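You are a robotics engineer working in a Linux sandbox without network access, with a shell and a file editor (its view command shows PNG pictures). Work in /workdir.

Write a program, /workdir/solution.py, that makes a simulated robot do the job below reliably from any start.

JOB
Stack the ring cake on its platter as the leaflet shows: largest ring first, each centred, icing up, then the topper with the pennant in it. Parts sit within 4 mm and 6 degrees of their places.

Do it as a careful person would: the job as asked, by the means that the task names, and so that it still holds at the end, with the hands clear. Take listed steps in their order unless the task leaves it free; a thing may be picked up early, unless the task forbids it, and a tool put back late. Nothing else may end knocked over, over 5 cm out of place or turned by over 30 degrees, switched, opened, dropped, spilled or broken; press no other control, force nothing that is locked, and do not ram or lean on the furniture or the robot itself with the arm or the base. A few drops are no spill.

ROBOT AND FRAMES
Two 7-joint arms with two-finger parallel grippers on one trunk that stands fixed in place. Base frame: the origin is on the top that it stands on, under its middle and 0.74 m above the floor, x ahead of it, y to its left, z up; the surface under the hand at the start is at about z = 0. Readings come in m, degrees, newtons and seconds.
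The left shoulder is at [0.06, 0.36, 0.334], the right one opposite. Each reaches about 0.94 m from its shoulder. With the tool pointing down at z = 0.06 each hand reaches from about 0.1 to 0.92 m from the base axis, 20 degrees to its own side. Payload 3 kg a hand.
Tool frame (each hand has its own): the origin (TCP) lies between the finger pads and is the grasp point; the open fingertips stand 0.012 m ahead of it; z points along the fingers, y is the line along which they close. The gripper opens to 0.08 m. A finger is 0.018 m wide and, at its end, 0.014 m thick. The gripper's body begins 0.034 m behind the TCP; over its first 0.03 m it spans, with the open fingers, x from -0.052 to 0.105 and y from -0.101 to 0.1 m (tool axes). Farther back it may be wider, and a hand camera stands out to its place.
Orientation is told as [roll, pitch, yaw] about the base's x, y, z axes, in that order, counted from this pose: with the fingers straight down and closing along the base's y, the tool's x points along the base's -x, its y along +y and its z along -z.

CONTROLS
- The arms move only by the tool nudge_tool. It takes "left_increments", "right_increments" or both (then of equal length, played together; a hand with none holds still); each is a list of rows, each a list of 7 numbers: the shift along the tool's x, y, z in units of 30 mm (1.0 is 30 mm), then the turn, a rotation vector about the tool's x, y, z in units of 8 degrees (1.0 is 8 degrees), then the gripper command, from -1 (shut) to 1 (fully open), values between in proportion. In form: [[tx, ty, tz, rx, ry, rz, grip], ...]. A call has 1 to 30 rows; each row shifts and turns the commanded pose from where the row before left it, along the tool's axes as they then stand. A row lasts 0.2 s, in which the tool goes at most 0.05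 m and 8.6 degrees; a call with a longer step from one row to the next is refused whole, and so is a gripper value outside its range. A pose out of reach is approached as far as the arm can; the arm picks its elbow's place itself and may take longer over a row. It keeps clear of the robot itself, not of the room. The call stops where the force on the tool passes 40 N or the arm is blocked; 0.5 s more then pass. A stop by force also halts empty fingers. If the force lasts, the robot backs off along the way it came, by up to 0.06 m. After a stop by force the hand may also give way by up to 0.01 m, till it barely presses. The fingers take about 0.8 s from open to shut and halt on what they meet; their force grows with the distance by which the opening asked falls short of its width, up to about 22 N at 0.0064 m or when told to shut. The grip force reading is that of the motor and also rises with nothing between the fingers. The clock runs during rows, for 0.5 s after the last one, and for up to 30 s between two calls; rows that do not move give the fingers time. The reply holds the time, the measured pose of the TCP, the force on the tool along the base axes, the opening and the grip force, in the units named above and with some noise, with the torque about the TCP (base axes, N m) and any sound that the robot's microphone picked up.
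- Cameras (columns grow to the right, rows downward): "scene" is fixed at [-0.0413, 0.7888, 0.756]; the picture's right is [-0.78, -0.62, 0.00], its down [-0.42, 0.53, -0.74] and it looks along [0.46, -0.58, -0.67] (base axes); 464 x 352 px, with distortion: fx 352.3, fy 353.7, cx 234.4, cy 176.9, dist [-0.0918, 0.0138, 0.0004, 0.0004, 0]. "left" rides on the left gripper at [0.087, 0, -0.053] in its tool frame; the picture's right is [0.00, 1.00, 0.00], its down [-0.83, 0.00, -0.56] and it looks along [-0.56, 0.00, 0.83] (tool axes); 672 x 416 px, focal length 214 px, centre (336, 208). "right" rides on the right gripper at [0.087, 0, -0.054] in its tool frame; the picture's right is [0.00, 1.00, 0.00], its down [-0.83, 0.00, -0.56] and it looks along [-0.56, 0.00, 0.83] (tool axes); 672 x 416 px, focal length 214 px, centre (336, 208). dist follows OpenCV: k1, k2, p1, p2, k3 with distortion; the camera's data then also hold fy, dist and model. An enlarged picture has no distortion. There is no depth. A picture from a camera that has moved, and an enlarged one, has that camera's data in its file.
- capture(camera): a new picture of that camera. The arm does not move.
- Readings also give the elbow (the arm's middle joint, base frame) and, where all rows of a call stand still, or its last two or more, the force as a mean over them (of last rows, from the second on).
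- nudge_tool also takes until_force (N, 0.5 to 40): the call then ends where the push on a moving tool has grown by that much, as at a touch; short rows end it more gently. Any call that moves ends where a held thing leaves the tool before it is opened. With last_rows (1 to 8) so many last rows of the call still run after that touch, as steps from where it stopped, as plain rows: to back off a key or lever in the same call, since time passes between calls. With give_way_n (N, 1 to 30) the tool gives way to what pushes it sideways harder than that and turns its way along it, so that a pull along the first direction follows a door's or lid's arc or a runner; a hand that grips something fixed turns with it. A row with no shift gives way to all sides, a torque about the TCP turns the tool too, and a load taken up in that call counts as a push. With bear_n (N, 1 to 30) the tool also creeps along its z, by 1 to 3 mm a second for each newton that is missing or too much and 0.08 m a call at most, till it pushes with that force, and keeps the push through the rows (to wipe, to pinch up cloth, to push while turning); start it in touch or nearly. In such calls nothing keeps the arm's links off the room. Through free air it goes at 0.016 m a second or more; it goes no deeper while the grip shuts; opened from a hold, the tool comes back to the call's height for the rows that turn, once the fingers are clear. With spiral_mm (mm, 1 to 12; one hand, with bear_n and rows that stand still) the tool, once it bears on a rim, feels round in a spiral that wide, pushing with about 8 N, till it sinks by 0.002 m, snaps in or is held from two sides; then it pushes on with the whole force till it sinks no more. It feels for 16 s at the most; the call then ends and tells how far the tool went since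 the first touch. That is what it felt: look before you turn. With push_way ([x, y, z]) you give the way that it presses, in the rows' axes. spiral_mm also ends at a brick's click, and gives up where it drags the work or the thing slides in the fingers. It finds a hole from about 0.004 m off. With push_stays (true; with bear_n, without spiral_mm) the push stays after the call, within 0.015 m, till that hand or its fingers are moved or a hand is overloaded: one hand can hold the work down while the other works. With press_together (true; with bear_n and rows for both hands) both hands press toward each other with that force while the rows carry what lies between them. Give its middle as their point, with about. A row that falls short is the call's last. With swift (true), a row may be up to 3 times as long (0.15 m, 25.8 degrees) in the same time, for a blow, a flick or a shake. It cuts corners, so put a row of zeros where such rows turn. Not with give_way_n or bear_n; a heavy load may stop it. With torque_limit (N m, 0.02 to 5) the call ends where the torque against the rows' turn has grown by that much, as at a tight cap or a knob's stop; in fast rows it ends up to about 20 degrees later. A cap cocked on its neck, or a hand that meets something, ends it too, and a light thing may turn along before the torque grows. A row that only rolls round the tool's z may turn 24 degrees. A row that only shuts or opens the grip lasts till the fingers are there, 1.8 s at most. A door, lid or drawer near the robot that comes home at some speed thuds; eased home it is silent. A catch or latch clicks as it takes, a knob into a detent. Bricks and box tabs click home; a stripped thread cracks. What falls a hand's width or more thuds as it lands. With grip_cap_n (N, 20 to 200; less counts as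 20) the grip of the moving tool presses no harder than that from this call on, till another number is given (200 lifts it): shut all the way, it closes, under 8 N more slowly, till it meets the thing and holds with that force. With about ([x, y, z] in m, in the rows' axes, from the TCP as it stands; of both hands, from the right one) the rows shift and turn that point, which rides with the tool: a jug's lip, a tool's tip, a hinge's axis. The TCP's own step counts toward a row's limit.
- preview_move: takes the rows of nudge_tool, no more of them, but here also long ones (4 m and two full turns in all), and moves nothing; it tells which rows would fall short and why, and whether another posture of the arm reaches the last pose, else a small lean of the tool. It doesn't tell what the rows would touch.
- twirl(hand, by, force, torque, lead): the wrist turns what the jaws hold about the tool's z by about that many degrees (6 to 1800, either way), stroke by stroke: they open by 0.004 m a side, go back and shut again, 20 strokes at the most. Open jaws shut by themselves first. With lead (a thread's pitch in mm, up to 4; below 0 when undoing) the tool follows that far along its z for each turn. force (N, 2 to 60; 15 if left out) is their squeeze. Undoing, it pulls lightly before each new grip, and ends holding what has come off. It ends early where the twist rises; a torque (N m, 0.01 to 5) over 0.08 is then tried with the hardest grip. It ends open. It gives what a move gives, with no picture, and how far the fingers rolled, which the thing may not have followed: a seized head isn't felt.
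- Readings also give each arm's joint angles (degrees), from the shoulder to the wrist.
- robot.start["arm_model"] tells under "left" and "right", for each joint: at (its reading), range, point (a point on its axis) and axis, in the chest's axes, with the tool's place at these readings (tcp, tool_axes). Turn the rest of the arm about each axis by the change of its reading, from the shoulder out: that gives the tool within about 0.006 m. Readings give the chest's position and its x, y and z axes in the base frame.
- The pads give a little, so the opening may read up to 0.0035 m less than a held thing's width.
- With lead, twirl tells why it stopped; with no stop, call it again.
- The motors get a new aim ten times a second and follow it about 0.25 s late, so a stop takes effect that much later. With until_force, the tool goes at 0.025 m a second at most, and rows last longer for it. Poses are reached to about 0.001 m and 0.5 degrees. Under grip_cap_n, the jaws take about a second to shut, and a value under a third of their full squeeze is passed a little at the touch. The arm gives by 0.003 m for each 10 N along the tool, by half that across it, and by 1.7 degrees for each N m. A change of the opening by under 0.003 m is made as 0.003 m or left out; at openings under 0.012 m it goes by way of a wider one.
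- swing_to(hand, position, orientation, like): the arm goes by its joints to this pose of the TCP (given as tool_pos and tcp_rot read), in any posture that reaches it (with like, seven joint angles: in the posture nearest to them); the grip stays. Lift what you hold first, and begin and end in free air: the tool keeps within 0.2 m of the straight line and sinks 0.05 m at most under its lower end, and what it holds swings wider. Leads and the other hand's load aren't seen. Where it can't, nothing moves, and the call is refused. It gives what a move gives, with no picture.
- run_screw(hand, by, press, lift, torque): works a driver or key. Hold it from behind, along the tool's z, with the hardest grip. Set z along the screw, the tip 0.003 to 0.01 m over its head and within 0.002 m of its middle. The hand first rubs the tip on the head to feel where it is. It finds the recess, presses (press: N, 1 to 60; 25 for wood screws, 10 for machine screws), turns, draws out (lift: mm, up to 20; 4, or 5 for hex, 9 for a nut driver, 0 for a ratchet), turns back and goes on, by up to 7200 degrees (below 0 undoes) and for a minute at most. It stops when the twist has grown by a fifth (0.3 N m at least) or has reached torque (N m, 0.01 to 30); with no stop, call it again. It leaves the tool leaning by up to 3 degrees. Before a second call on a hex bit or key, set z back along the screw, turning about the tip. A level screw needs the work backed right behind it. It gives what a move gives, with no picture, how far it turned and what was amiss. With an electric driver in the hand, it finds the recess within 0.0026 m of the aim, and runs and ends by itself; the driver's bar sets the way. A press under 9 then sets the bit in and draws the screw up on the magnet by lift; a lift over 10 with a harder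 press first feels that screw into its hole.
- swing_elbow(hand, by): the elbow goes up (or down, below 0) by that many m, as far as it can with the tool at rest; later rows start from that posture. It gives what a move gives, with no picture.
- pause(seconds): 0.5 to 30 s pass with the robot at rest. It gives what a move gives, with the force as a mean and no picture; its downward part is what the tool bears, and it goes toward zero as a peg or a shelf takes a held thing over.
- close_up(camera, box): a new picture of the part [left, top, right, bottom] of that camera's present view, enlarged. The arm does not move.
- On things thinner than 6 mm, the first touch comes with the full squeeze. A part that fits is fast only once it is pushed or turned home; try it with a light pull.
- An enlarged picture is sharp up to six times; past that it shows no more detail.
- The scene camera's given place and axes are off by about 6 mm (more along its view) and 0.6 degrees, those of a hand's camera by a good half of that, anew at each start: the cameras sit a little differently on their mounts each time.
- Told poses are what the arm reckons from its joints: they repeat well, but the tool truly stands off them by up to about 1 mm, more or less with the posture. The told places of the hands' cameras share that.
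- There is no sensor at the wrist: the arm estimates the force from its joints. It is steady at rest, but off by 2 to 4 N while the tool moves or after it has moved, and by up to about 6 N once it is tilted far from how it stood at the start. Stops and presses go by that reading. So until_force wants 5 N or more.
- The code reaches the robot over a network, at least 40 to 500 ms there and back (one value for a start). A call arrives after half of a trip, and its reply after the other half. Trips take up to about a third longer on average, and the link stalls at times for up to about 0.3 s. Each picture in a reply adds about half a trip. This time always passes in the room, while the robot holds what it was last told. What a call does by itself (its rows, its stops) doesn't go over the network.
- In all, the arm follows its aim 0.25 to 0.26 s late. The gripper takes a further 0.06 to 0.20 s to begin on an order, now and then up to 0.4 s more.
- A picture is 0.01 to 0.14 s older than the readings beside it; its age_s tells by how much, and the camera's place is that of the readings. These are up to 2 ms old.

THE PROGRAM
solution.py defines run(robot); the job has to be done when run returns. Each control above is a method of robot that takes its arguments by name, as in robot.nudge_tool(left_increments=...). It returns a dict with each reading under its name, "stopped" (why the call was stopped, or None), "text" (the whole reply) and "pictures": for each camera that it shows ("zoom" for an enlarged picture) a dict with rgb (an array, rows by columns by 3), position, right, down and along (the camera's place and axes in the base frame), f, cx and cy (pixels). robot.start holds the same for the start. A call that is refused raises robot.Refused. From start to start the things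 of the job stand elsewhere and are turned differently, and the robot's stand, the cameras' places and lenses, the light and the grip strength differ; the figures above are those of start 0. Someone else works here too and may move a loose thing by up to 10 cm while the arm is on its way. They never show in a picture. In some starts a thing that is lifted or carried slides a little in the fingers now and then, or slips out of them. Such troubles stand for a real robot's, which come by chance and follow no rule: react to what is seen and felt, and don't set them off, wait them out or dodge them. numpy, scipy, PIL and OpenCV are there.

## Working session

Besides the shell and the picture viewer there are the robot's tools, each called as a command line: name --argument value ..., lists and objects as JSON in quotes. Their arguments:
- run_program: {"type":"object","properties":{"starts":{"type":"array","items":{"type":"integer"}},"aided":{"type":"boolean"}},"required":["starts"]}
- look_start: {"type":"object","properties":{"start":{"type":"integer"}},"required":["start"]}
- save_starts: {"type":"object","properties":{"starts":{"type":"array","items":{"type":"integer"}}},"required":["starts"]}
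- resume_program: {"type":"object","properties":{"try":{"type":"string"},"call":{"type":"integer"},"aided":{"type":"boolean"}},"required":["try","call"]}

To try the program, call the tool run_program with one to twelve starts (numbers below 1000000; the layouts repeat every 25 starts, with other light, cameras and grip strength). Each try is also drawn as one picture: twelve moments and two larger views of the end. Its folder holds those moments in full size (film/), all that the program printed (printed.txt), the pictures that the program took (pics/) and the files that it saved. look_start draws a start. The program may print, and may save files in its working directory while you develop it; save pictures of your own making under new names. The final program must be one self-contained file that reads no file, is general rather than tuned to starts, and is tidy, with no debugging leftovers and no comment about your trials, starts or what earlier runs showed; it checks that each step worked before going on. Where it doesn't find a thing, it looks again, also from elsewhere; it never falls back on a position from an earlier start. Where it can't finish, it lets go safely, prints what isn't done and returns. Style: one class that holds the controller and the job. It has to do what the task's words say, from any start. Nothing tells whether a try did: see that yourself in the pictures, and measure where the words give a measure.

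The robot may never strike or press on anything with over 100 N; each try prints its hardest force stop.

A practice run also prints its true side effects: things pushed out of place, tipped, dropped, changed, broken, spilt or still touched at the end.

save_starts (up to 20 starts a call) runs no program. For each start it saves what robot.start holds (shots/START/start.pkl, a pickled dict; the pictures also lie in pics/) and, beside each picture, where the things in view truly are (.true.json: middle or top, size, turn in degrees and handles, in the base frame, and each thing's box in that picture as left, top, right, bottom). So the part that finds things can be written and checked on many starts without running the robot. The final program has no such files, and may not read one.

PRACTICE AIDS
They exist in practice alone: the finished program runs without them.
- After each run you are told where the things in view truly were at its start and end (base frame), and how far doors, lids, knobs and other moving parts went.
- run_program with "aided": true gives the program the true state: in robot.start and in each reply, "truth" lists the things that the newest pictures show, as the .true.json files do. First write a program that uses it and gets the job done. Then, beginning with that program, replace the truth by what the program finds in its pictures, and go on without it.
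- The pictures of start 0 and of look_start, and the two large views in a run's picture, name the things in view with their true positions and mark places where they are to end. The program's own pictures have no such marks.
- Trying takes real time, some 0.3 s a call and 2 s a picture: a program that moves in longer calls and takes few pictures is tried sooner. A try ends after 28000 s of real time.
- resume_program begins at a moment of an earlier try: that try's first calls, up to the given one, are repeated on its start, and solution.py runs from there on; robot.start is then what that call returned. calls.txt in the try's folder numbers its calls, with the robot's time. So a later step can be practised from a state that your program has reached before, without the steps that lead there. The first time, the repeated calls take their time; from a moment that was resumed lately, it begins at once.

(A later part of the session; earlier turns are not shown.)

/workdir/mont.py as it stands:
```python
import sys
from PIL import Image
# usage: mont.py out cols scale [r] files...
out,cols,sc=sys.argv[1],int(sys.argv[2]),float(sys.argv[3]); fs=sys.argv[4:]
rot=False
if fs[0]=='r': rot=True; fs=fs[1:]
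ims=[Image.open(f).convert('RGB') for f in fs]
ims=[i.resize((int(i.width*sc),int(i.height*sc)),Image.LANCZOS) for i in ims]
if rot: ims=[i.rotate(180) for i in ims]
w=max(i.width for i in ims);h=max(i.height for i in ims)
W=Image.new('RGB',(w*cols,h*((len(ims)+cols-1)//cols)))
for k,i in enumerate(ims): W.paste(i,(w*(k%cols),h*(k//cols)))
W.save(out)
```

```bash
cd /workdir; python3 - <<'E'
import pickle,numpy as np
L=pickle.load(open('runs/006_start0/log.pkl','rb'))
prev=None
for tag,r,p in L:
    t=r.get('text','')
    for l in t.split('\n'):
        if 'out of reach' in l:
            h=l.split()[0]; print(r['time'],l[:260],'\n    ',prev[h+'_tool_pos'],prev[h+'_tcp_rot'],'->',r[h+'_tool_pos'],r[h+'_tcp_rot'],r[h+'_joint angles'],r[h+'_elbow'])
    if 'time' in r: prev=r
E
grep -E '^   !' runs/006_start0/printed.txt | sed 's/ |  \[.*//' | awk '{print}' | python3 -c "
import sys,re,numpy as np
for l in sys.stdin:
    e=np.array(re.search(r'err \[(.*?)\]',l).group(1).split(),float)
    if np.linalg.norm(e)>.002: print(l.rstrip()[:150])
"; python3 mont.py m0.png 2 1 r runs/007_start0/pics/*[1-9]*_right.png runs/007_start1/pics/*[1-9]*_left.png
```

```text
418.6 right hand out of reach, approached as far as the arm can: row 3 (row 3: the arm would meet the other arm; short by 0.033 m and 0.0 degrees) 
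     [0.2708, 0.2556, 0.1663] [0.2, 0.0, 79.7] -> [0.2701, 0.256, 0.2286] [0.2, 0.0, 79.7] [25.3, 36.4, 54.4, 100.2, -33.2, 61.1, 11.5] [0.236, -0.2031, 0.5598]
445.9 left hand out of reach, approached as far as the arm can: row 2 (row 2: the arm would meet the robot's body; short by 0.036 m and 6.0 degrees) 
     [0.3002, 0.2497, 0.1813] [0.0, 0.0, -20.0] -> [0.3051, 0.2889, 0.1808] [0.1, -0.1, -13.3] [142.1, 85.1, -106.6, 173.8, 73.0, 86.7, -45.2] [-0.1382, 0.1062, 0.385]
446.7 left hand out of reach, approached as far as the arm can: row 1 (row 1: the arm would meet the robot's body; short by 0.039 m and 6.0 degrees) 
     [0.3051, 0.2889, 0.1808] [0.1, -0.1, -13.3] -> [0.3051, 0.2888, 0.1808] [0.1, -0.1, -13.4] [142.1, 85.0, -106.6, 173.8, 72.9, 86.7, -45.2] [-0.1382, 0.1062, 0.385]
447.7 left hand out of reach, approached as far as the arm can: row 1 (row 1: the arm would meet the robot's body; short by 0.037 m and 5.0 degrees) 
     [0.3051, 0.2888, 0.1808] [0.1, -0.1, -13.4] -> [0.3051, 0.2889, 0.1808] [0.1, -0.1, -13.3] [142.1, 85.0, -106.6, 173.8, 72.9, 86.7, -45.2] [-0.1382, 0.1062, 0.385]
448.5 left hand out of reach, approached as far as the arm can: row 1 (row 1: the arm would meet the robot's body; short by 0.037 m and 5.0 degrees) 
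     [0.3051, 0.2889, 0.1808] [0.1, -0.1, -13.3] -> [0.3051, 0.2889, 0.1808] [0.2, -0.1, -13.3] [142.1, 85.0, -106.6, 173.8, 72.9, 86.7, -45.2] [-0.1382, 0.1062, 0.385]
449.4 left hand out of reach, approached as far as the arm can: row 1 (row 1: the arm would meet the robot's body; short by 0.01 m and 1.0 degrees) 
     [0.3051, 0.2889, 0.1808] [0.2, -0.1, -13.3] -> [0.3051, 0.2889, 0.1808] [0.2, -0.1, -13.3] [142.1, 85.0, -106.6, 173.8, 72.9, 86.7, -45.2] [-0.1382, 0.1062, 0.385]
453.0 left hand out of reach, approached as far as the arm can: row 2 (row 2: the arm would meet the robot's body; short by 0.012 m and 2.0 degrees) 
     [0.3104, 0.294, 0.1757] [0.1, 0.0, -12.0] -> [0.3124, 0.3107, 0.1679] [0.1, 0.0, -9.7] [136.2, 85.4, -102.8, 173.8, 76.7, 86.8, -47.3] [-0.111, 0.085, 0.377]
454.0 left hand out of reach, approached as far as the arm can: row 1 (row 1: the arm would meet the robot's body; short by 0.029 m and 5.0 degrees) 
     [0.3124, 0.3107, 0.1679] [0.1, 0.0, -9.7] -> [0.3117, 0.3112, 0.1681] [0.1, 0.1, -9.2] [136.2, 85.7, -102.8, 173.8, 76.7, 87.1, -47.0] [-0.1109, 0.085, 0.376]
455.6 left hand out of reach, approached as far as the arm can: row 5 (row 5: the arm would meet the robot's body; short by 0.028 m and 4.0 degrees) 
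     [0.3117, 0.3112, 0.1681] [0.1, 0.1, -9.2] -> [0.3615, 0.209, 0.1607] [0.2, 0.1, 6.3] [135.5, 73.8, -97.9, 159.9, 76.8, 77.6, -17.8] [-0.097, 0.091, 0.4331]
475.6 left hand out of reach, approached as far as the arm can: row 5 (row 5: the arm would meet the robot's body; short by 0.016 m and 0.0 degrees) 
     [0.3306, 0.5474, 0.1512] [0.2, 0.3, 30.1] -> [0.3162, 0.4151, 0.1509] [0.1, 0.0, 29.7] [114.1, 72.1, -102.1, 173.7, 75.9, 73.5, -29.7] [0.0129, 0.0571, 0.447]
491.9 left hand out of reach, approached as far as the arm can: row 5 (row 5: the arm would meet the robot's body; short by 0.015 m and 0.0 degrees) 
     [0.3311, 0.5479, 0.1522] [-0.1, -0.2, 30.0] -> [0.3169, 0.4139, 0.1512] [0.0, -0.2, 30.0] [114.6, 71.7, -102.3, 173.8, 75.9, 72.9, -29.1] [0.0111, 0.0591, 0.45]
492.7 left hand out of reach, approached as far as the arm can: row 1 (row 1: the arm would meet the robot's body; short by 0.033 m and 0.0 degrees) 
     [0.3169, 0.4139, 0.1512] [0.0, -0.2, 30.0] -> [0.3169, 0.4139, 0.151] [-0.1, -0.2, 29.9] [114.5, 71.6, -102.4, 173.8, 75.9, 72.9, -29.2] [0.0109, 0.0592, 0.4509]
493.5 left hand out of reach, approached as far as the arm can: row 1 (row 1: the arm would meet the robot's body; short by 0.033 m and 0.0 degrees) 
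     [0.3169, 0.4139, 0.151] [-0.1, -0.2, 29.9] -> [0.3169, 0.4139, 0.151] [-0.1, -0.2, 29.9] [114.5, 71.6, -102.4, 173.8, 75.9, 72.9, -29.2] [0.0109, 0.0592, 0.4509]
494.5 left hand out of reach, approached as far as the arm can: row 1 (row 1: the arm would meet the robot's body; short by 0.033 m and 0.0 degrees) 
     [0.3169, 0.4139, 0.151] [-0.1, -0.2, 29.9] -> [0.3169, 0.4139, 0.151] [-0.1, -0.2, 29.9] [114.5, 71.6, -102.4, 173.8, 75.9, 72.9, -29.2] [0.0109, 0.0592, 0.4509]
495.3 left hand out of reach, approached as far as the arm can: row 1 (row 1: the arm would meet the robot's body; short by 0.033 m and 0.0 degrees) 
     [0.3169, 0.4139, 0.151] [-0.1, -0.2, 29.9] -> [0.3169, 0.4139, 0.151] [-0.1, -0.2, 29.9] [114.5, 71.6, -102.3, 173.8, 75.9, 72.9, -29.2] [0.0109, 0.0592, 0.4509]
510.1 left hand out of reach, approached as far as the arm can: row 1 (row 1: the arm would meet the robot's body; short by 0.02 m and 0.0 degrees) 
     [0.3169, 0.4139, 0.151] [-0.1, -0.2, 29.9] -> [0.3169, 0.4139, 0.151] [-0.1, -0.2, 29.9] [114.5, 71.6, -102.3, 173.8, 75.9, 72.9, -29.2] [0.0109, 0.0592, 0.4509]
522.9 left hand out of reach, approached as far as the arm can: row 1 (row 1: the arm would meet the robot's body; short by 0.027 m and 0.0 degrees) 
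     [0.3159, 0.4154, 0.1513] [0.1, -0.1, -39.9] -> [0.3169, 0.4146, 0.1512] [0.0, 0.0, -39.9] [114.0, 72.5, -102.0, 173.6, 76.1, 73.9, -99.5] [0.0142, 0.0571, 0.4461]
523.7 left hand out of reach, approached as far as the arm can: row 1 (row 1: the arm would meet the robot's body; short by 0.033 m and 0.0 degrees) 
     [0.3169, 0.4146, 0.1512] [0.0, 0.0, -39.9] -> [0.3168, 0.4147, 0.1512] [0.0, 0.0, -39.9] [113.9, 72.5, -102.0, 173.7, 76.1, 73.9, -99.5] [0.0142, 0.0571, 0.4461]
524.5 left hand out of reach, approached as far as the arm can: row 1 (row 1: the arm would meet the robot's body; short by 0.033 m and 0.0 degrees) 
     [0.3168, 0.4147, 0.1512] [0.0, 0.0, -39.9] -> [0.3168, 0.4147, 0.1512] [0.0, 0.0, -39.9] [113.9, 72.5, -102.0, 173.7, 76.1, 73.9, -99.5] [0.0142, 0.0571, 0.4461]
525.5 left hand out of reach, approached as far as the arm can: row 1 (row 1: the arm would meet the robot's body; short by 0.033 m and 0.0 degrees) 
     [0.3168, 0.4147, 0.1512] [0.0, 0.0, -39.9] -> [0.3168, 0.4147, 0.1512] [0.0, 0.0, -39.9] [113.9, 72.5, -102.0, 173.7, 76.1, 73.9, -99.5] [0.0142, 0.0571, 0.4461]
526.3 left hand out of reach, approached as far as the arm can: row 1 (row 1: the arm would meet the robot's body; short by 0.033 m and 0.0 degrees) 
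     [0.3168, 0.4147, 0.1512] [0.0, 0.0, -39.9] -> [0.3168, 0.4147, 0.1512] [0.0, 0.0, -39.9] [113.9, 72.5, -102.0, 173.7, 76.1, 73.9, -99.5] [0.0142, 0.0571, 0.4461]
541.0 left hand out of reach, approached as far as the arm can: row 1 (row 1: the arm would meet the robot's body; short by 0.019 m and 0.0 degrees) 
     [0.3168, 0.4147, 0.1512] [0.0, 0.0, -39.9] -> [0.3166, 0.4149, 0.1522] [0.0, 0.0, -39.9] [114.0, 72.6, -102.3, 173.6, 75.9, 74.0, -99.4] [0.013, 0.0572, 0.445]
542.1 left hand out of reach, approached as far as the arm can: row 1 (row 1: the arm would meet the robot's body; short by 0.036 m and 0.0 degrees) 
     [0.3166, 0.4149, 0.1522] [0.0, 0.0, -39.9] -> [0.3166, 0.4149, 0.1522] [0.0, 0.0, -39.9] [114.0, 72.6, -102.3, 173.6, 75.9, 74.0, -99.4] [0.013, 0.0572, 0.445]
559.3 right hand out of reach, approached as far as the arm can: row 12 (row 12: the arm would meet the other arm; short by 0.007 m and 0.0 degrees) 
     [0.4391, -0.2039, 0.1506] [-0.1, -0.2, -49.8] -> [0.3367, 0.1289, 0.1506] [-0.1, -0.3, -50.0] [37.2, 19.1, 23.3, 124.4, -12.4, 38.9, 119.1] [0.1801, -0.228, 0.6082]
560.1 right hand out of reach, approached as far as the arm can: row 1 (row 1: the arm would meet the other arm; short by 0.032 m and 0.0 degrees) 
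     [0.3367, 0.1289, 0.1506] [-0.1, -0.3, -50.0] -> [0.337, 0.1282, 0.1506] [0.0, -0.3, -49.9] [37.1, 19.0, 23.4, 124.5, -12.4, 38.7, 119.0] [0.1799, -0.2291, 0.6079]
561.0 right hand out of reach, approached as far as the arm can: row 1 (row 1: the arm would meet the other arm; short by 0.032 m and 0.0 degrees) 
     [0.337, 0.1282, 0.1506] [0.0, -0.3, -49.9] -> [0.337, 0.1282, 0.1505] [0.0, -0.3, -49.9] [37.1, 19.0, 23.4, 124.5, -12.4, 38.7, 119.0] [0.1799, -0.2291, 0.6079]
562.0 right hand out of reach, approached as far as the arm can: row 1 (row 1: the arm would meet the other arm; short by 0.032 m and 0.0 degrees) 
     [0.337, 0.1282, 0.1505] [0.0, -0.3, -49.9] -> [0.337, 0.1282, 0.1505] [0.0, -0.3, -49.9] [37.1, 19.0, 23.4, 124.5, -12.4, 38.7, 119.0] [0.1799, -0.2291, 0.6079]
562.8 right hand out of reach, approached as far as the arm can: row 1 (row 1: the arm would meet the other arm; short by 0.032 m and 0.0 degrees) 
     [0.337, 0.1282, 0.1505] [0.0, -0.3, -49.9] -> [0.337, 0.1282, 0.1505] [0.0, -0.3, -49.9] [37.1, 19.0, 23.4, 124.5, -12.4, 38.7, 119.0] [0.1799, -0.2291, 0.6079]
574.8 right hand out of reach, approached as far as the arm can: row 1 (row 1: the arm would meet the other arm; short by 0.02 m and 0.0 degrees) 
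     [0.3367, 0.1302, 0.1504] [0.0, -0.3, -49.9] -> [0.3367, 0.1302, 0.1504] [0.0, -0.3, -49.9] [37.2, 19.2, 23.4, 124.2, -12.5, 38.8, 119.2] [0.1801, -0.2279, 0.607]
575.9 right hand out of reach, approached as far as the arm can: row 1 (row 1: the arm would meet the other arm; short by 0.028 m and 0.0 degrees) 
     [0.3367, 0.1302, 0.1504] [0.0, -0.3, -49.9] -> [0.3367, 0.1302, 0.1504] [0.0, -0.3, -49.9] [37.2, 19.2, 23.4, 124.2, -12.5, 38.8, 119.2] [0.1801, -0.2279, 0.607]
598.6 right hand out of reach, approached as far as the arm can: row 2 (row 2: the arm would meet the other arm; short by 0.018 m and 0.0 degrees) 
     [0.3006, 0.2499, 0.1331] [0.0, 0.4, 119.6] -> [0.3005, 0.2496, 0.1558] [0.0, -0.1, 119.6] [22.8, 45.9, 54.1, 100.3, -43.6, 57.3, -25.7] [0.274, -0.197, 0.519]
600.2 right hand out of reach, approached as far as the arm can: row 1 (row 1: the arm would meet the other arm; short by 0.036 m and 0.0 degrees) 
     [0.3005, 0.2496, 0.1558] [0.0, -0.1, 119.6] -> [0.3001, 0.2497, 0.1559] [0.0, -0.1, 119.6] [22.9, 45.9, 54.1, 100.3, -43.6, 57.3, -25.7] [0.274, -0.197, 0.519]
601.0 right hand out of reach, approached as far as the arm can: row 1 (row 1: the arm would meet the other arm; short by 0.019 m and 8.0 degrees) 
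     [0.3001, 0.2497, 0.1559] [0.0, -0.1, 119.6] -> [0.3001, 0.2497, 0.1559] [0.0, -0.1, 119.6] [22.9, 45.9, 54.1, 100.3, -43.6, 57.3, -25.7] [0.274, -0.197, 0.519]
615.6 right hand out of reach, approached as far as the arm can: row 3 (row 3: the arm would meet the other arm; short by 0.027 m and 3.0 degrees) 
     [0.4857, 0.2745, 0.201] [0.1, 0.0, 40.2] -> [0.432, 0.2675, 0.1985] [0.2, 0.1, 45.5] [14.4, 80.3, 88.4, 74.4, -80.1, 91.0, 43.3] [0.342, -0.2032, 0.3849]
616.5 right hand out of reach, approached as far as the arm can: row 1 (row 1: the arm would meet the other arm; short by 0.033 m and 4.0 degrees) 
     [0.432, 0.2675, 0.1985] [0.2, 0.1, 45.5] -> [0.432, 0.2675, 0.1984] [0.2, 0.1, 45.5] [14.4, 80.3, 88.3, 74.4, -80.0, 91.0, 43.3] [0.3421, -0.2019, 0.3851]
617.3 right hand out of reach, approached as far as the arm can: row 1 (row 1: the arm would meet the other arm; short by 0.033 m and 4.0 degrees) 
     [0.432, 0.2675, 0.1984] [0.2, 0.1, 45.5] -> [0.432, 0.2675, 0.1984] [0.2, 0.1, 45.5] [14.4, 80.3, 88.3, 74.4, -80.0, 91.0, 43.3] [0.3421, -0.2019, 0.3851]
634.9 left hand out of reach, approached as far as the arm can: row 5 (row 5: the arm would meet the other arm; short by 0.005 m and 3.0 degrees) 
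     [0.3773, 0.3833, 0.2679] [-0.4, -45.1, -119.5] -> [0.3777, 0.3831, 0.315] [0.1, -10.9, -119.8] [126.2, 47.8, -140.5, 152.5, 34.6, 80.6, -156.6] [-0.0109, 0.1751, 0.5931]
   ! left [0.3381 0.212  0.0846] 50 err [ 0.0091  0.0185 -0.0005] 132.6 stopped in row 9 (left hand): the held thing left the tool; the commanded pose
   ! left [0.36 0.62 0.38] 0 err [ 0.0017 -0.0011  0.0025] 141.7 None
   ! left [0.3401 0.4769 0.0395] -40 err [-0.0009 -0.0003  0.0333] 222.2 stopped in row 1 (left hand): the arm was blocked (arm near the robot's body)
   ! left [0.3401 0.4769 0.0195] -40 err [-0.0009 -0.0002  0.0532] 223.0 stopped in row 1 (left hand): the arm was blocked (arm near the robot's body)
   ! right [0.328  0.2193 0.1112] 40 err [-0.0014  0.0007  0.0014] 333.0 None
   ! right [0.2881 0.284  0.1112] 20 err [-0.     -0.0018  0.0009] 391.3 None
   ! right [0.2708 0.2556 0.33  ] 80 err [-0.0007  0.0004 -0.1014] 418.6 None
   ! left [0.33   0.548  0.1781] 30 err [-0.0249 -0.2591  0.0027] 445.9 None
   ! left [0.33   0.548  0.0895] 30 err [-0.0249 -0.2592  0.0913] 446.7 None
   ! left [0.33   0.548  0.0395] 30 err [-0.0249 -0.2591  0.1413] 447.7 None
   ! left [0.33   0.548  0.0395] 30 err [-0.0249 -0.2591  0.1413] 448.5 None
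   ! left [0.33   0.548  0.0195] 30 err [-0.0249 -0.2591  0.1613] 449.4 None
   ! left [0.33   0.548  0.0195] 30 err [-0.0196 -0.254   0.1562] 450.6 None
   ! left [0.33   0.548  0.0495] 30 err [-0.0176 -0.2373  0.1184] 453.0 None
   ! left [0.33   0.548  0.1511] 30 err [-0.0183 -0.2368  0.017 ] 454.0 None
   ! left [0.4351 0.055  0.1511] 30 err [-0.0736  0.154   0.0096] 455.6 None
   ! left [0.2987 0.2495 0.1511] 30 err [ 0.0175  0.1656 -0.0002] 475.6 None
   ! left [0.3001 0.2499 0.1511] 30 err [1.68e-02 1.64e-01 1.00e-04] 491.9 None
   ! left [0.2999 0.2499 0.1439] 30 err [0.017  0.164  0.0071] 492.7 None
   ! left [0.2999 0.2499 0.1439] 30 err [0.017  0.164  0.0071] 493.5 None
   ! left [0.2999 0.2499 0.1367] 30 err [0.017  0.164  0.0143] 494.5 None
   ! left [0.2999 0.2499 0.1367] 30 err [0.017  0.164  0.0143] 495.3 None
   ! left [0.2999 0.2499 0.1312] 30 err [0.017  0.164  0.0198] 501.9 None
   ! left [0.2999 0.2499 0.1312] 30 err [0.017  0.164  0.0198] 507.9 None
   ! left [0.3169 0.4139 0.211 ] 30 err [ 0.    0.   -0.06] 510.1 None
   ! left [0.3009 0.2494 0.1511] -40 err [1.600e-02 1.652e-01 1.000e-04] 522.9 None
   ! left [0.3009 0.2496 0.1449] -40 err [0.0159 0.1651 0.0063] 523.7 None
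   ! left [0.3009 0.2496 0.1449] -40 err [0.0159 0.1651 0.0063] 524.5 None
   ! left [0.3008 0.2497 0.1379] -40 err [0.016  0.165  0.0133] 525.5 None
   ! left [0.3008 0.2497 0.1379] -40 err [0.016  0.165  0.0133] 526.3 None
   ! left [0.3008 0.2497 0.1324] -40 err [0.016  0.165  0.0188] 533.0 None
   ! left [0.3008 0.2497 0.1324] -40 err [0.016  0.165  0.0188] 539.0 None
   ! left [0.3168 0.4147 0.2112] -40 err [-0.0002  0.0002 -0.059 ] 541.0 None
   ! left [0.3166 0.4149 0.33  ] -40 err [ 0.      0.     -0.1778] 542.1 None
   ! right [0.3001 0.2501 0.1511] -50 err [ 0.0366 -0.1212 -0.0005] 559.3 None
   ! right [0.2997 0.2499 0.1443] -50 err [ 0.0373 -0.1217  0.0063] 560.1 None
   ! right [0.2997 0.2499 0.1443] -50 err [ 0.0373 -0.1217  0.0062] 561.0 None
   ! right [0.3    0.2502 0.1372] -50 err [ 0.037  -0.122   0.0133] 562.0 None
   ! right [0.3    0.2502 0.1372] -50 err [ 0.037  -0.122   0.0133] 562.8 None
   ! right [0.3    0.2502 0.1317] -50 err [ 0.0367 -0.12    0.0187] 569.4 None
   ! right [0.3    0.2502 0.1317] -50 err [ 0.0367 -0.12    0.0187] 572.8 None
   ! right [0.3367 0.1302 0.2104] -50 err [ 0.    0.   -0.06] 574.8 None
   ! right [0.3367 0.1302 0.1781] -50 err [ 0.      0.     -0.0277] 575.9 None
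   ! right [0.3006 0.2499 0.1931] 120 err [-0.0001 -0.0003 -0.0373] 598.6 None
   ! right [0.3005 0.2496 0.1914] 120 err [-0.0004  0.0001 -0.0355] 600.2 None
   ! right [0.485  0.275  0.1914] 40 err [-0.1849 -0.0253 -0.0355] 601.0 None
   ! right [0.2998 0.2488 0.1899] 60 err [0.1322 0.0187 0.0086] 615.6 None
   ! right [0.301  0.249  0.1764] 60 err [0.131  0.0185 0.022 ] 616.5 None
   ! right [0.301  0.249  0.1764] 60 err [0.131  0.0185 0.022 ] 617.3 None
   ! right [0.3937 0.2066 0.2546] 60 err [ 0.0016  0.0021 -0.0022] 628.6 None
   ! left [0.3773 0.3833 0.33  ] -120 err [ 0.0004 -0.0002 -0.015 ] 634.9 None
   ! right [0.459  0.152  0.0805] 90 err [ 0.0005 -0.0001  0.0211] 660.3 stopped in row 7 (right hand): the force on the tool changed by as much as wa
```

View /workdir/m0.png

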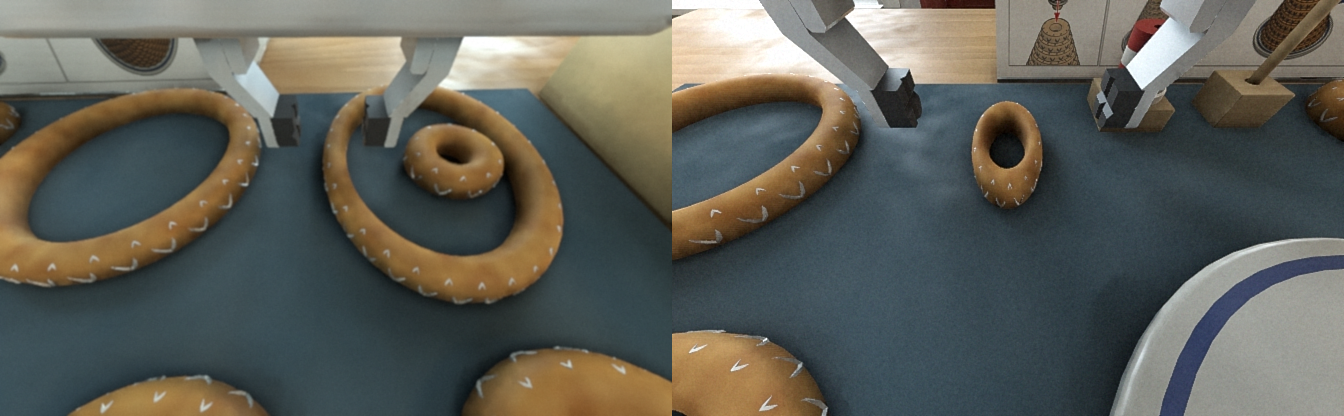

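```bash
cd /workdir; ls; wc -l *.py; cat aid1.py; cat solution.py
```

```text
__pycache__
aid1.py
d0.pkl
dev0.py
lay.py
m0.npy
m0.png
m1.png
meas.py
meas2.py
mont.py
pics
runs
shots
solution.py
start0
vw.py
  177 aid1.py
   42 dev0.py
   13 lay.py
   73 meas.py
   17 meas2.py
   13 mont.py
   25 solution.py
    9 vw.py
  369 total
import numpy as np, pickle
from scipy.spatial.transform import Rotation as Rot
R0=np.diag([-1.,1,-1]); UP=np.array([0,0,1.])
def rot(yaw=0,pitch=0): return Rot.from_euler('yz',[pitch,yaw],degrees=True).as_matrix()@R0
SH={'left':np.array([.06,.36,.334]),'right':np.array([.06,-.36,.334])}
def boxes(w):
    B=[(-.02,.02,-.102,.102,-.11,-.034),(-.055,.03,-.018,.018,-.11,-.05),(.02,.118,-.016,.016,-.1,-.048),(-.05,.05,-.05,.093,-.3,-.11)]
    for s in(1,-1):
        for x,t,z0,z1 in((.009,.014,-.008,.012),(.0105,.021,-.02,-.008),(.0105,.026,-.034,-.02)):
            a,b=sorted((s*w/2,s*(w/2+t))); B.append((-x,x,a,b,z0,z1))
    B=np.array(B); return (B[:,::2]+B[:,1::2])/2,(B[:,1::2]-B[:,::2])/2
def clear(p,R,w,S):
    c,h=boxes(w); q=np.abs(((S[:,:3]-p)@R)[:,None]-c)-h
    return (np.linalg.norm(np.maximum(q,0),axis=2)+np.minimum(q.max(2),0)-S[:,3:]).min()
def circ(c,r,rad):
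    t=np.linspace(0,2*np.pi,max(8,int(r*2*np.pi/.006)),endpoint=False)
    return np.c_[c[0]+r*np.cos(t),c[1]+r*np.sin(t),0*t+c[2],0*t+rad]
class J:
    def __init__(s,robot):
        s.robot=robot; s.last=robot.start; s.w={'left':.08,'right':.08}; s.T={}; s.log=[]; s.upd(robot.start,'start'); s.yaw={'left':0,'right':0}; s.held=None; s.npic=0
    def upd(s,r,tag):
        if 'left_tool_pos' in r: s.last=r
        for t in r.get('truth',[]):
            k=round(t['size'][0]*1000) if t['name']=='almond cake ring' and False else t['name'].split()[-1]
            if k=='ring': k=round(max(t['size'])*100)*10
            if k in s.T and k!=getattr(s,'held',None) and np.linalg.norm(np.subtract(t['centre'],s.T[k]['centre']))>.0025: print('   MOVED',k,s.T[k]['centre'],t['centre'],t.get('tilt'),tag,s.last['time'])
            s.T[k]=t
        s.log.append((tag,{k:v for k,v in r.items() if k not in('pictures',)},r.get('pictures') if tag.startswith('pic') else None))
    def c(s,k): return np.array(s.T[k]['centre'])
    def pose(s,h): return np.array(s.last[h+'_tool_pos']),Rot.from_euler('xyz',s.last[h+'_tcp_rot'],degrees=True).as_matrix()@R0
    def move(s,h,p,yaw=None,pitch=0,step=.04,hold=1,**kw):
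        if yaw is None: yaw=s.yaw[h]
        if abs(yaw-s.yaw[h])>150: s.move(h,(s.pose(h)[0]+p)/2,(yaw+s.yaw[h])/2,0,step,0)
        s.yaw[h]=yaw; R=rot(yaw,pitch)
        p0,Ra=s.pose(h); p=np.array(p,float); rv=Rot.from_matrix(Ra.T@R).as_rotvec()
        n=int(max(1,np.ceil(np.linalg.norm(p-p0)/step),np.ceil(np.degrees(np.linalg.norm(rv))/8)))
        g=s.w[h]/.04-1
        rows=[[*((Ra@Rot.from_rotvec(rv*i/n).as_matrix()).T@(p-p0)/n/.03),*(np.degrees(rv)/n/8),g] for i in range(n)]+[[0]*6+[g]]*hold
        rows=[[float(v) for v in r] for r in rows]
        for i in range(0,len(rows),30):
            r=s.robot.nudge_tool(**{h+'_increments':rows[i:i+30]},**kw); s.upd(r,'move')
            head=r['text'].split('time:')[0].strip(); tail=r['text'].split('chest axes')[1].split('\n',1)[1:]
            e=s.pose(h)[0]-p
            if r['stopped'] or head or tail or (i+30>=len(rows) and np.linalg.norm(e)>.003): print('   !',h,p.round(4),yaw,'err',e.round(4),r['time'],r['stopped'],'|',head[:150] if not r['stopped'] else '',tail)
            if r['stopped']: break
        if s.held is not None and s.held in s.T:
            p,R=s.pose(h); t=s.T[s.held]; rel=(s.c(s.held)-p)@R*1000
            if s.rel is not None and (np.linalg.norm(rel-s.rel[0])>2.5 or abs(t['tilt']-s.rel[1])>1.5): print('   SLID',s.held,s.rel[0].round(1),'->',rel.round(1),'tilt',t['tilt'],'at',p,t['centre'],r['time'],'w',r[h+'_gripper_width'],r[h+'_gripper_force'])
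            s.rel=(rel,t['tilt'])
        return r
    def fine(s,h,p,yaw=None,**kw):
        r=s.move(h,p,yaw,**kw)
        if not r['stopped'] and np.linalg.norm(s.pose(h)[0]-p)>.001: s.move(h,p,yaw,**kw)
    def grip(s,h,w):
        s.w[h]=w; r=s.robot.nudge_tool(**{h+'_increments':[[0]*6+[w/.04-1]]*2}); s.upd(r,'grip'); return r[h+'_gripper_width'],r[h+'_gripper_force']
    def pic(s,h,tag):
        r=s.robot.capture(camera=h); s.upd(r,'pic %s %s'%(h,tag)); s.lp=r['pictures'][h]
    def zoom(s,h,tag,P,k):
        p=s.lp; d=P-p['position']; z=d@p['along']; u=p['cx']+p['f']*(d@p['right'])/z; v=p['cy']+p['f']*(d@p['down'])/z
        u=np.clip(u,336/k,672-336/k); v=np.clip(v,208/k,416-208/k)
        s.upd(s.robot.close_up(camera=h,box=[float(u-336/k),float(v-208/k),float(u+336/k),float(v+208/k)]),'pic %s zoom %s'%(h,tag))
    def obst(s,skip):
        S=[]
        for k in s.T:
            if k==skip: continue
            c=s.c(k)
            if isinstance(k,int): S.append(circ(c,k/2000-.0085,.0085))
            elif k=='platter': S.append(circ(c,.08,.01))
            elif k=='topper': S.append([[*c[:2],c[2]+z,r] for z,r in((-.018,.025),(0,.014),(.012,.014))])
            elif k=='pennant':
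                S.append([[c[0],c[1]+.019,c[2]+z,.005] for z in np.arange(-.04,.04,.005)]+[[c[0],c[1]+.02,.015,.018]]+[[c[0],c[1]+y,c[2]+.022,r] for y,r in((.01,.01),(0,.008),(-.01,.005),(-.02,.003))])
            elif k=='leaflet':
                Y,Z=np.meshgrid(np.arange(-.21,.211,.01),np.arange(0,.27,.01)); S.append(np.c_[c[0]-.095+.5*Z.ravel(),c[1]+Y.ravel(),Z.ravel(),0*Z.ravel()])
        y=s.by-.445; X,Z=np.meshgrid(np.arange(.2,.53,.01),np.arange(0,.14,.01)); S.append(np.c_[X.ravel(),y+0*X.ravel(),Z.ravel(),0*Z.ravel()])
        return np.vstack(S)
    def az(s,h,p): d=p-SH[h]; return np.degrees(np.arctan2(d[1],d[0])),np.hypot(*d[:2])
    def park(s,h):
        p=s.pose(h)[0]; sg=1 if h=='left' else -1
        if p[2]<.3: s.move(h,[p[0],p[1],.33])
        s.move(h,[.36,sg*.62,.38],0)
    def use(s,h):
        if s.active!=h:
            if s.active: s.park(s.active)
            s.active=h
    def goto(s,h,p,yaw):
        q=s.pose(h)[0]; z=max(s.top+.06,.11,p[2])
        if q[2]<z-.005: s.move(h,[*q[:2],z],hold=0)
        s.move(h,[*p[:2],z],yaw,hold=0 if z>p[2] else 1)
        if z>p[2]: s.move(h,p)
    def plan(s,k,c,arm,w,z):
        S=s.obst(k); S=S[np.linalg.norm(S[:,:2]-c[:2],axis=1)<.25]; best=None; pl=s.c('platter')
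        for h in SH:
            for yaw in range(-180,181,10):
                for sg in((1,-1) if arm else (1,)):
                    R=rot(yaw); p=np.r_[c[:2],z]+sg*arm*R[:,1]; a,r=s.az(h,p)
                    if not(-150<yaw-a<100 and .24<r<.775): continue
                    sc=min(clear(p,R,w,S),.012)*1000-abs(yaw-a)/60-50*max(0,.3-r)-50*max(0,r-.72)+(3 if h=='right' else 0)
                    if best is None or sc>best[0]: best=(sc,h,yaw,p,sg,clear(p,R,w,S))
        return best[1:]
    def ring(s,D):
        for attempt in range(4):
            c=s.c(D); wall=D>70; arm=D/2000-.0082 if wall else 0; wo=.032 if wall else min(.08,D/1000+.016)
            h,yaw,p,sg,cl=s.plan(D,c,arm,wo,c[2]+.0075); s.use(h); s.w[h]=wo
            print('ring',D,h,yaw,sg,'clear %.4f'%cl,c,s.T[D]['tilt'],s.last['time'])
            s.goto(h,p+.07*UP,yaw); s.pic(h,'look %d'%D)
            if np.linalg.norm(s.c(D)-c)>.002: continue
            s.fine(h,p+.02*UP)
            if np.linalg.norm(s.c(D)-c)>.002: continue
            r=s.move(h,p,step=.01,until_force=6)
            g=s.grip(h,(.0163 if wall else D/1000-.001)-SQ); print('   grip',g); s.held=D; s.rel=None
            s.move(h,p+.03*UP,step=.015); s.pic(h,'lift %d'%D); print('   in hand',s.rel[0].round(1),s.rel[1],s.last[h+'_gripper_width'],s.last[h+'_gripper_force'])
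            pl=s.c('platter'); best=None
            for y2 in range(-180,181,10):
                q=np.r_[pl[:2],0]+sg*arm*rot(y2)[:,1]; a,r=s.az(h,q)
                sc=-abs(y2-yaw)/90-100*max(0,.32-r)-abs(y2-a)/200
                if -150<y2-a<100 and(best is None or sc>best[0]): best=(sc,y2)
            y2=best[1]; z=max(s.top+.013+.02,.08)
            s.move(h,[*p[:2],z],step=.03,hold=0)
            tgt=lambda dz: np.r_[s.c('platter')[:2],s.top+.0066+dz]-rot(y2)@s.rel[0]/1000
            rel0=s.rel[0]
            s.move(h,[*tgt(0)[:2],z],y2,step=.03)
            if np.linalg.norm(s.rel[0]-rel0)>25:
                s.held=None; s.pic(h,'lost %d'%D); s.grip(h,wo); s.move(h,[*s.pose(h)[0][:2],.25],pitch=20); s.pic(h,'lost2 %d'%D); s.pic('scene','lost'); print('   LOST',s.T[D]); s.move(h,s.pose(h)[0]); continue
            s.fine(h,tgt(.012)); s.pic(h,'over %d'%D)
            s.fine(h,tgt(.005)); s.move(h,tgt(-.0005),step=.003,until_force=5)
            s.held=None; s.grip(h,wo); s.move(h,s.pose(h)[0]+.06*UP,step=.02); s.pic(h,'placed %d'%D)
            print('   placed',((s.c(D)-pl)*1000).round(),s.T[D]['tilt'],s.T[D]['foot_top_z'])
            if np.linalg.norm((s.c(D)-s.c('platter'))[:2])<.003: s.top+=.0133; return
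    def observe(s,h,P,yaw,tag):
        o='left' if h=='right' else 'right'
        R=rot(yaw,-45); look=R@[-.56,0,.83]; look=np.r_[look[:2]/np.linalg.norm(look[:2])*np.cos(.35),-np.sin(.35)]
        s.move(o,P-.27*look-R@[.087,0,-.053],yaw,-45); return o
    def topper(s):
        c=s.c('topper'); h,yaw,p,sg,cl=s.plan('topper',c,0,.04,.047); print('topper',h,yaw,cl,s.last['time']); s.use(h); s.w[h]=.04
        s.goto(h,p+.06*UP,yaw); s.pic(h,'look topper'); s.zoom(h,'look topper',c+.02*UP,4)
        s.fine(h,p+.02*UP); s.move(h,p,step=.01,until_force=6); print('   grip',s.grip(h,.019)); s.held='topper'; s.rel=None
        s.move(h,p+.03*UP,step=.01); s.pic(h,'lift topper'); s.move(h,[*p[:2],s.top+.07],step=.03)
        y2=60 if h=='right' else -60
        tgt=lambda dz: np.r_[s.c(50)[:2],s.top+.0105+dz]-rot(y2)@s.rel[0]/1000
        s.move(h,tgt(.03),y2,step=.03); s.fine(h,tgt(.015)); s.pic(h,'over topper'); s.zoom(h,'over topper',np.r_[s.c(50)[:2],s.top+.01],2.5)
        o=s.observe(h,np.r_[s.c(50)[:2],s.top+.02],-120 if h=='right' else 120,''); s.pic(o,'side topper'); s.zoom(o,'side topper',np.r_[s.c(50)[:2],s.top+.02],6)
        s.move(h,tgt(-.002),step=.003,until_force=5); print('   at',s.T['topper'],s.pose(h)[0])
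        s.held=None; s.grip(h,.04); s.move(h,s.pose(h)[0]+.05*UP,step=.02); s.pic(h,'placed topper'); s.zoom(o,'side placed topper',np.r_[s.c(50)[:2],s.top+.02],6)
        print('   placed',s.T['topper'],s.T[50])
        s.h=h
    def pennant(s):
        h=s.h; o='left' if h=='right' else 'right'; yaw=90 if h=='right' else -90; s.top+=.04
        keep=s.pose(o)[0]; ky=s.yaw[o]; s.park(o)
        c=s.c('pennant'); p=np.array([c[0],c[1]+.0185,.075]); s.w[h]=.02
        s.goto(h,p+.05*UP,yaw); s.pic(h,'look pennant'); s.zoom(h,'look pennant',c,2.5)
        s.fine(h,p+.03*UP); s.move(h,p,step=.01,until_force=6); print('   grip',s.grip(h,0),s.pose(h)[0],s.last[h+'_wrist_force']); s.held='pennant'; s.rel=None
        s.pic(h,'gripped pennant')
        s.move(h,p+.035*UP,step=.01); s.pic(h,'lift pennant'); s.zoom(h,'lift pennant',c+.02*UP,3); print('   ',s.T['pennant'],s.rel)
        s.move(h,[*p[:2],s.top+.10],step=.03)
        t=s.c('topper')+.0205*UP
        q=t+(.071+.004)*UP
        s.move(h,q+.02*UP,step=.03); s.fine(h,q); s.move(o,keep,ky,-45)
        s.pic(h,'over pennant'); s.zoom(h,'over pennant',t,6); s.pic(o,'side pennant'); s.zoom(o,'side pennant',t+.01*UP,6)
        print('   ',s.T['pennant'],s.rel,s.pose(h)[0],t)
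        r=s.move(h,q-.035*UP,step=.003,until_force=5); print('   ',s.T['pennant'],s.T['topper'],s.pose(h)[0],r[h+'_wrist_force'])
        s.zoom(o,'side in',t+.01*UP,4)
        s.held=None; s.grip(h,.02); s.move(h,s.pose(h)[0]+.05*UP,step=.01); s.pic(h,'placed pennant'); s.pic(o,'side placed pennant')
        print('   placed',s.T['pennant'],s.T['topper'])
    def run(s):
        s.active=None; s.top=.025; s.by=s.c('topper')[1]-.13
        for h in SH: s.park(h)
        for h,sg in(('left',1),('right',-1)):
            s.use(h)
            for p,yaw,pitch in(([.38,sg*.33,.25],0,25),([.38,sg*.1,.2],-90*sg,10),([.38,sg*.1,.2],70*sg,0)):
                s.move(h,p,yaw,pitch,hold=2); s.pic(h,'survey')
        for D in range(150,49,-10): s.ring(D)
        s.topper(); s.pennant()
SQ=.0022
def run(robot):
    j=J(robot)
    try: j.run()
    finally: pickle.dump(j.log,open('log.pkl','wb'))
import sys; sys.path.insert(0,'/workdir')
from aid1 import *
import time
def trial(s,h,D,yaw,sg,cmd,dz,lift=True,wall=True):
    c=s.c(D); arm=D/2000-.0082 if wall else 0; wo=.032 if wall else min(.08,D/1000+.016)
    p=np.r_[c[:2],.017+dz]+sg*arm*rot(yaw)[:,1]; s.w[h]=wo
    if np.linalg.norm(s.pose(h)[0]-p)>.06: s.move(h,p+.05*UP,yaw,hold=0)
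    s.move(h,p+.018*UP,yaw,hold=0); s.move(h,p,hold=0); z=s.pose(h)[0][2]
    g=s.grip(h,cmd); s.held=D; s.rel=None; out=[g]
    if lift:
        for q in(p+.025*UP,p+.025*UP):
            r=s.move(h,q,step=.015,hold=3); out.append((r[h+'_gripper_width'],r[h+'_gripper_force'],s.rel[0].round(1).tolist(),s.rel[1]))
        s.move(h,p+.001*UP,step=.015,hold=0)
    s.held=None; s.grip(h,wo); s.move(h,p+.02*UP,hold=0)
    print('T',h,D,yaw,'cmd',cmd,'z',z,out)
def run(robot):
    t0=time.time(); s=J(robot); x=robot.start['left_tool_pos'][0]
    if abs(x-.501)<.001:
        s.move('right',[.42,-.1,.3]); trial(s,'right',150,0,1,0,.0012); s.pic('right','after')
    elif abs(x-.4609)<.001:
        s.move('left',[.42,.36,.3]); trial(s,'left',70,0,1,0,.0012,wall=False); s.pic('left','after')
    else:
        s.move('left',[.42,.45,.3])
        for yaw in(0,7,14,21): trial(s,'left',130,yaw,-1,.010,.0012)
    print('wall',t0,time.time())
```

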